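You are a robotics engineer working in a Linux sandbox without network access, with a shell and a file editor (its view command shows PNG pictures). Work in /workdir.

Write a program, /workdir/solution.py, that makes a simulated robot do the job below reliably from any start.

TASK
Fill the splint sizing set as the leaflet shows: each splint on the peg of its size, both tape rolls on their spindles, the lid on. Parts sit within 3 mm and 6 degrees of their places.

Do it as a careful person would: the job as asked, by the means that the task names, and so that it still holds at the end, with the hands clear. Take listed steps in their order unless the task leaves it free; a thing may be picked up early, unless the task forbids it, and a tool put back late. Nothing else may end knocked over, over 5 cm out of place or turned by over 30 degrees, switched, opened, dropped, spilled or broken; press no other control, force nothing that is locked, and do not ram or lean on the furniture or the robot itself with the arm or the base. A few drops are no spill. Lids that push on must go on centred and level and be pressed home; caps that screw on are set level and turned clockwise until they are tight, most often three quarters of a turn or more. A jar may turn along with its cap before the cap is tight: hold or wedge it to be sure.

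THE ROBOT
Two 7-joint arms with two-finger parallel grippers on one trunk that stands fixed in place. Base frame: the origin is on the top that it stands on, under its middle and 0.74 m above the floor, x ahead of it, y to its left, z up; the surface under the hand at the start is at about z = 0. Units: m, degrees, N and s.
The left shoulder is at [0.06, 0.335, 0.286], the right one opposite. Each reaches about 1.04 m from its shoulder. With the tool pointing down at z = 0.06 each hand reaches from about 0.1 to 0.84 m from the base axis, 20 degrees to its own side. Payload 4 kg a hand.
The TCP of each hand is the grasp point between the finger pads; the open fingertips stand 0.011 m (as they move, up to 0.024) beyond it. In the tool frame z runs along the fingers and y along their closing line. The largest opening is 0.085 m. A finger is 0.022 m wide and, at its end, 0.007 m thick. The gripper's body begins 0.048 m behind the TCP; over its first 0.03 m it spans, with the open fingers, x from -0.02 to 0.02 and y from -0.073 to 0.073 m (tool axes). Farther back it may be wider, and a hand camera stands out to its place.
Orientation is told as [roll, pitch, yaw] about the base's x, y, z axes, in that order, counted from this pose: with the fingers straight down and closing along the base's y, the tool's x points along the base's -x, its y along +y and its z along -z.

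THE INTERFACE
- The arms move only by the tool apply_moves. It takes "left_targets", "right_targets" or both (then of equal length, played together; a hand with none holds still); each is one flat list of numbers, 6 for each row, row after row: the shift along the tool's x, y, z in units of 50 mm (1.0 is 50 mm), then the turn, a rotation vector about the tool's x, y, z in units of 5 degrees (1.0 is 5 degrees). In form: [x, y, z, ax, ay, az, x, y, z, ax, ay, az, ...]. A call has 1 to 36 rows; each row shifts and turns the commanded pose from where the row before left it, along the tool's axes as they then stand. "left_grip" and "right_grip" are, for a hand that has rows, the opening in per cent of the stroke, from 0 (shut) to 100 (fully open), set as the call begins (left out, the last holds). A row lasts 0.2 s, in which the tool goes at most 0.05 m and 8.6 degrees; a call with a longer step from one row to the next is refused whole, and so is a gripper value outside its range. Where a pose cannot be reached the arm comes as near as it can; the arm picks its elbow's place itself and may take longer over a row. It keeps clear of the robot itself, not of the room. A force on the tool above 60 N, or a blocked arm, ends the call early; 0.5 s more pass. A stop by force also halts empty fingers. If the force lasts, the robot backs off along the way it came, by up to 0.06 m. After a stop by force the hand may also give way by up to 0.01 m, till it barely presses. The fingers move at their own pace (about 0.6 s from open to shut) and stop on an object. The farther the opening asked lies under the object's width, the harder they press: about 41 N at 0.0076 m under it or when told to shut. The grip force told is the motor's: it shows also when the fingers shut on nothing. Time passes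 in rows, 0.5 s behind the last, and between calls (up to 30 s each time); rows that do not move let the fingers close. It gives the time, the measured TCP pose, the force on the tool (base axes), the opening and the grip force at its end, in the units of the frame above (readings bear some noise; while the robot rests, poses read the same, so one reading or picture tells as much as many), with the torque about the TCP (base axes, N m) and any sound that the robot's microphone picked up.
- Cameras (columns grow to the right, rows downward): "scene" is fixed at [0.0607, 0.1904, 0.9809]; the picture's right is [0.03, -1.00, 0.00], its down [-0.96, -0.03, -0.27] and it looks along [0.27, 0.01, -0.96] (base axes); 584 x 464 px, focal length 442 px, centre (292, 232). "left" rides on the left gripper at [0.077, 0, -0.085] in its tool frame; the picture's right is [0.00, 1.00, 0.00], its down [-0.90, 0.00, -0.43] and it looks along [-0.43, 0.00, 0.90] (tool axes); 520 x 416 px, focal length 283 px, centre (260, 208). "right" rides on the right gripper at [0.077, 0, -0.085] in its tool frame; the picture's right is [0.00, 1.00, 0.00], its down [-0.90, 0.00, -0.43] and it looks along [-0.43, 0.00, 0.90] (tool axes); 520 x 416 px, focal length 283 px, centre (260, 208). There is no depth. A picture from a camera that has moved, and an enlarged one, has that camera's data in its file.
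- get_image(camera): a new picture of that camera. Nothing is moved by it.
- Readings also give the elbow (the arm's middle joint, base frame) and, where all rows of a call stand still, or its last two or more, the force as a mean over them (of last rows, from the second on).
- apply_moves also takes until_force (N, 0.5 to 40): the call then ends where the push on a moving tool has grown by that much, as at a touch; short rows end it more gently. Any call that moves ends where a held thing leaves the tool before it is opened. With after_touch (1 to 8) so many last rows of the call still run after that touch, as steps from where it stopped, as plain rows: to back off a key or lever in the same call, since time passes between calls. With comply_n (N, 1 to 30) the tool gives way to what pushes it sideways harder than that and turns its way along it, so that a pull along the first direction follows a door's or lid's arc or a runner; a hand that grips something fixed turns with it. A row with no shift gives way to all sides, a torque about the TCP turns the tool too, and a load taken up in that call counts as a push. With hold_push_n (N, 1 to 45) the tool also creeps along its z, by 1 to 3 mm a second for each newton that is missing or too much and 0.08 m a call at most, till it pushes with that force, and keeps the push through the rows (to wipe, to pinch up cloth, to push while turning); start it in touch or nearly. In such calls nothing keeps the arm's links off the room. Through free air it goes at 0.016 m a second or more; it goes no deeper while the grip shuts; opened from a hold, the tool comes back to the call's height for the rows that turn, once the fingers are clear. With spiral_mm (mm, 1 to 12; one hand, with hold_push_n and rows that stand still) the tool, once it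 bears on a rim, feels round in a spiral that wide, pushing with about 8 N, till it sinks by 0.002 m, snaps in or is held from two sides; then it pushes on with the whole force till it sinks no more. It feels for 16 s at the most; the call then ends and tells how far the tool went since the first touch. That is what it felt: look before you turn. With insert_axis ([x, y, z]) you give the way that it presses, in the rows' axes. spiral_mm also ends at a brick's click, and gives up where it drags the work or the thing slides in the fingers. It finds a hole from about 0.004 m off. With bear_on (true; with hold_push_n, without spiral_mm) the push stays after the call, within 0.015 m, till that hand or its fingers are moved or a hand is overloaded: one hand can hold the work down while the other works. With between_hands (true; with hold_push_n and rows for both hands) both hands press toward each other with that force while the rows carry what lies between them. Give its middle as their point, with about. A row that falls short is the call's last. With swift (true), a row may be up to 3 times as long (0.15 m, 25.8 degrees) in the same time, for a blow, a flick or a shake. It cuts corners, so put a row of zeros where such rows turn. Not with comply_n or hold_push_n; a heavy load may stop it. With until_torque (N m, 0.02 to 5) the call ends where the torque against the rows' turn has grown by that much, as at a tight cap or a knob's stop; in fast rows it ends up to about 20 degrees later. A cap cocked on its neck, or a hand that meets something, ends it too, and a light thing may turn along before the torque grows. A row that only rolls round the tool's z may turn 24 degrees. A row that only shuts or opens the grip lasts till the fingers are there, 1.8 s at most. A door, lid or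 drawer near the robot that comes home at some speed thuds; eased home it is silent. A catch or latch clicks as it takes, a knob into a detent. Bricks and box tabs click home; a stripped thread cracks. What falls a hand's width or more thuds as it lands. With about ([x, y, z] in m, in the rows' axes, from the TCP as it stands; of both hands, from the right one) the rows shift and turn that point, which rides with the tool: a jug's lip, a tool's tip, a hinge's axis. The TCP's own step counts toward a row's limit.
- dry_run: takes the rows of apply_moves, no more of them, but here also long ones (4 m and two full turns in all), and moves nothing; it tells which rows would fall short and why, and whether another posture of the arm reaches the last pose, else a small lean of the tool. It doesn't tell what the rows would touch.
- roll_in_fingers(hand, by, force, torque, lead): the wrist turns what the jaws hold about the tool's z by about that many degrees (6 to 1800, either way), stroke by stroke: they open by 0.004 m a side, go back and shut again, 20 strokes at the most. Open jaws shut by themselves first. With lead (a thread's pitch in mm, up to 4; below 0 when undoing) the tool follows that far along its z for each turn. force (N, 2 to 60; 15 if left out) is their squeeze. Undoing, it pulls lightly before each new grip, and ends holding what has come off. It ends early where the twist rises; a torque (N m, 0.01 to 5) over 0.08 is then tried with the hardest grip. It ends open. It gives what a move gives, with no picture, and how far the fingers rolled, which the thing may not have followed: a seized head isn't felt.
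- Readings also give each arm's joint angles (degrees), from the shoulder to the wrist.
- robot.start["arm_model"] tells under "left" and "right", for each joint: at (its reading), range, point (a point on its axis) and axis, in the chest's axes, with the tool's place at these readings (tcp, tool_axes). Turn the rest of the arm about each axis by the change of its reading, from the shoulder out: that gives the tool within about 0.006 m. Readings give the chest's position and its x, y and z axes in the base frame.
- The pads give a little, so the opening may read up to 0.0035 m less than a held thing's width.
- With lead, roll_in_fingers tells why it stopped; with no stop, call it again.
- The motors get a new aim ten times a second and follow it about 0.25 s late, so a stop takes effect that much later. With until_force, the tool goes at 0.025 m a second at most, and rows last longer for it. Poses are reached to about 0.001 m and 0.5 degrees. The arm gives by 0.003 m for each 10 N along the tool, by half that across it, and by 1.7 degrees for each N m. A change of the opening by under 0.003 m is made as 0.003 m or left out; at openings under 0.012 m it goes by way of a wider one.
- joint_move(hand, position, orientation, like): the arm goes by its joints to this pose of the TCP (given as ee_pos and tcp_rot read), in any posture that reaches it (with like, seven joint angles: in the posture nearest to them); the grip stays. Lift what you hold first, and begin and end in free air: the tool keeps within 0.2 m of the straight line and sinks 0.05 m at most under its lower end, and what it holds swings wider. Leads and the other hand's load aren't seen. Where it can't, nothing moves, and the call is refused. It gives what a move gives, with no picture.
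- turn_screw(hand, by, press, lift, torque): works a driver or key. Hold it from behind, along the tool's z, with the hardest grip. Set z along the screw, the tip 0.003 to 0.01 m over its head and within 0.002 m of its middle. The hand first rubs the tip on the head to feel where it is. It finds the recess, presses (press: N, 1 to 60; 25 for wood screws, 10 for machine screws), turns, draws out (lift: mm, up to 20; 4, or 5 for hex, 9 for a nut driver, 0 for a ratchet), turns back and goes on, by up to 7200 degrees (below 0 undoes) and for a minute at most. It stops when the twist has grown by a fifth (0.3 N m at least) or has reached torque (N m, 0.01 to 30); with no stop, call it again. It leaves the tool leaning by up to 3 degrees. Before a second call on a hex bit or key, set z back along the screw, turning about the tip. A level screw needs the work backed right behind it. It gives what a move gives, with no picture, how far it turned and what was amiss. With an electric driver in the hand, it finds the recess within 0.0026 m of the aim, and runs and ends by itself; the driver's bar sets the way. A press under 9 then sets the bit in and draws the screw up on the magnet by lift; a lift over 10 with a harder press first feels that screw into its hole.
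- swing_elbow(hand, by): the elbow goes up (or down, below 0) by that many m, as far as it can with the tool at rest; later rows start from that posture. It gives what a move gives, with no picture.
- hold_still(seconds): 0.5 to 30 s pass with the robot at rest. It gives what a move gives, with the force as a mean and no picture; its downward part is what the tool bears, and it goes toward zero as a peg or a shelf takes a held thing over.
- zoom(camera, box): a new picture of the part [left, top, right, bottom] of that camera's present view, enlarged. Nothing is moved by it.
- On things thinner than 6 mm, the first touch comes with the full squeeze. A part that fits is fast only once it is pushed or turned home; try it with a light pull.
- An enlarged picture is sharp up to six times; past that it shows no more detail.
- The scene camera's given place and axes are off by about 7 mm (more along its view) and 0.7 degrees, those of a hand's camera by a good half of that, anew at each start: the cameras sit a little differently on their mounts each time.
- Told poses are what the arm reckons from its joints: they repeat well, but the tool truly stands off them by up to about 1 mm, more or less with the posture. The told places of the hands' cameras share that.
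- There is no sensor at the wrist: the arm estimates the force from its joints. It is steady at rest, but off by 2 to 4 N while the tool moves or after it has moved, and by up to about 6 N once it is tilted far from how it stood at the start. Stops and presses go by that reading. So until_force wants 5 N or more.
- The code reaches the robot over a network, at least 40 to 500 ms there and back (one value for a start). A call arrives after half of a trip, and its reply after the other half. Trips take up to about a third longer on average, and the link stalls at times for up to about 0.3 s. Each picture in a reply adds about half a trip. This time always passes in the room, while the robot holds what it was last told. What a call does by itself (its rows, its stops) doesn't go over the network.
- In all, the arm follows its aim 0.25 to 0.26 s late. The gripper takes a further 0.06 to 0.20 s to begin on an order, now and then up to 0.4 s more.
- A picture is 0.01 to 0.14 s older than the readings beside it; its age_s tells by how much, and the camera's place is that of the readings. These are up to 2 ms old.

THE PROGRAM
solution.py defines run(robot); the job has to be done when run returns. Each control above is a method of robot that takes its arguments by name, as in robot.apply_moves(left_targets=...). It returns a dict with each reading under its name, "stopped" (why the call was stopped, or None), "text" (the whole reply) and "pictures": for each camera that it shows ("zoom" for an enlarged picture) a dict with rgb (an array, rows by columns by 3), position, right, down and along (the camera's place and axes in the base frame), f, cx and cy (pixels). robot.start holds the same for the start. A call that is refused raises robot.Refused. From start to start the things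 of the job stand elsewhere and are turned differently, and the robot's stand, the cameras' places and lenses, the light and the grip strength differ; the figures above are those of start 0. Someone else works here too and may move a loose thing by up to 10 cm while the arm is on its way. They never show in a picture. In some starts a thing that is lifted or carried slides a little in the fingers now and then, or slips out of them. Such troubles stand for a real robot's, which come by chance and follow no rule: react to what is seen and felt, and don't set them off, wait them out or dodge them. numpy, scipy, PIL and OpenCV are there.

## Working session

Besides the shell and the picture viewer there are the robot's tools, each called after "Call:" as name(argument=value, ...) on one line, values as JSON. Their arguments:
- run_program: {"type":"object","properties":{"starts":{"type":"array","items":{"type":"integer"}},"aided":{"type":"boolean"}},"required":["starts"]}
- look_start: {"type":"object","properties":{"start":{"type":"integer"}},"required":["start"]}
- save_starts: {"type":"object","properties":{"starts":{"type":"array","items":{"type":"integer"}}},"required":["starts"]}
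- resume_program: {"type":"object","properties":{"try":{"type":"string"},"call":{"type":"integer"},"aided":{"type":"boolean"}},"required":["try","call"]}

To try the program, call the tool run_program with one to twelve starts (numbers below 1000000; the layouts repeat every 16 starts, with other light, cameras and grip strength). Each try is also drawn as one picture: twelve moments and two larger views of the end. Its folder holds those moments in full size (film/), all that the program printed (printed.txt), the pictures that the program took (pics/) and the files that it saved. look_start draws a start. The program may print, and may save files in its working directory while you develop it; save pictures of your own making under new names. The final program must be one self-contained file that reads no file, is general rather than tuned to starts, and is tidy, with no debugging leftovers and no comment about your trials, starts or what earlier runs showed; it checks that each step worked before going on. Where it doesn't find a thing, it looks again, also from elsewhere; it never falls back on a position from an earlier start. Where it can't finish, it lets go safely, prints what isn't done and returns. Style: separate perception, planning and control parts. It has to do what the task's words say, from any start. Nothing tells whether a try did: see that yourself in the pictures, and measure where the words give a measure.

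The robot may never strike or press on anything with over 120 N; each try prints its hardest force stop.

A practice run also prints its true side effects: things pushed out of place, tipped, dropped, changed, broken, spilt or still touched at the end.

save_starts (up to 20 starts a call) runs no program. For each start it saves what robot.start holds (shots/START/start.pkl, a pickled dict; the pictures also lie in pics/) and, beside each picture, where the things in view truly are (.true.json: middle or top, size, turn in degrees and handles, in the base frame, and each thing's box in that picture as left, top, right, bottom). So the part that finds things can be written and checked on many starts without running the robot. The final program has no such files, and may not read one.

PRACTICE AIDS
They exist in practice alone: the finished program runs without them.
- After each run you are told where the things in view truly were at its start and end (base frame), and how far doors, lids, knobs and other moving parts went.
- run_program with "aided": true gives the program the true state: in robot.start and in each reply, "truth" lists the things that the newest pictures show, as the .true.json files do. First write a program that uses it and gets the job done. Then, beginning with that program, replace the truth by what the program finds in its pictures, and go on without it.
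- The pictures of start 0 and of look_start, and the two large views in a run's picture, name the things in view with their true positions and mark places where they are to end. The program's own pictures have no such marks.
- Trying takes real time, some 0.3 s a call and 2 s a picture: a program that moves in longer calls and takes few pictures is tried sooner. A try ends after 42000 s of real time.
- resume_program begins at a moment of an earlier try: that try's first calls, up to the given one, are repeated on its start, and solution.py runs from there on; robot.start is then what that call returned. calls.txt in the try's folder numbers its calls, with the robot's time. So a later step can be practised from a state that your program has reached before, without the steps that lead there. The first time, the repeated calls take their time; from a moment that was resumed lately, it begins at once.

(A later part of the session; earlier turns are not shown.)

View /workdir/m.png

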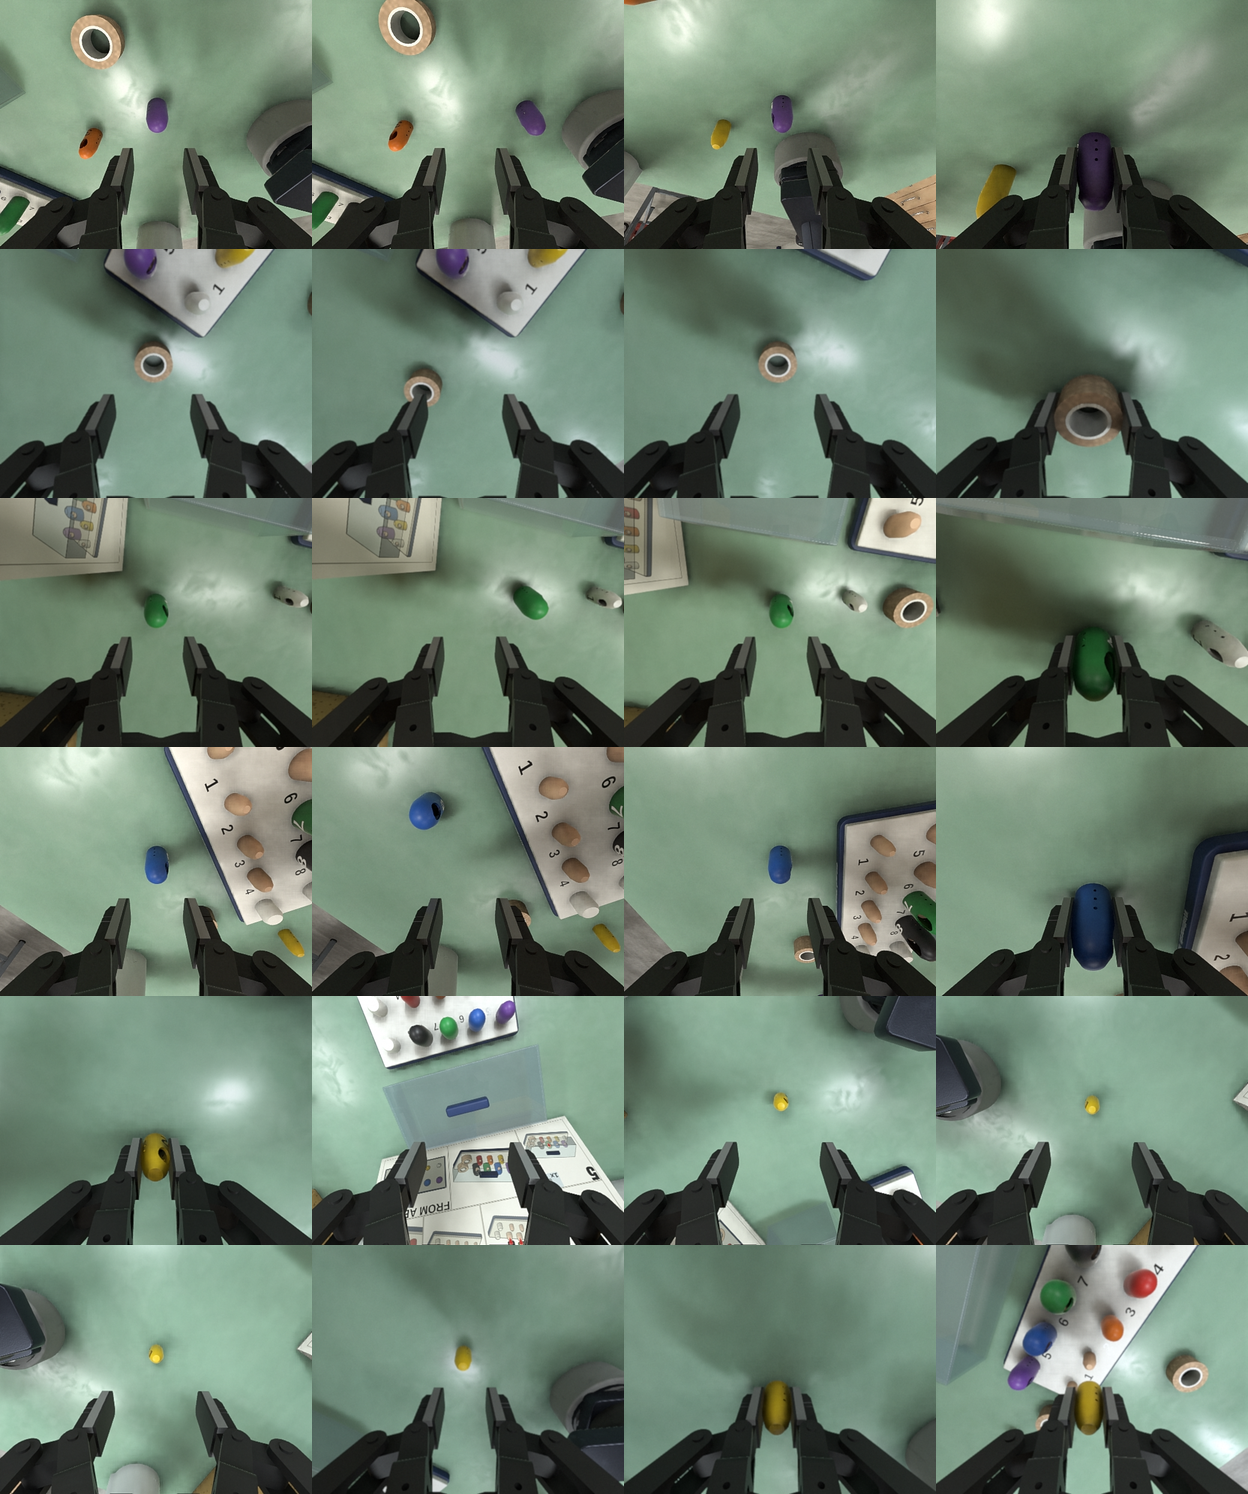

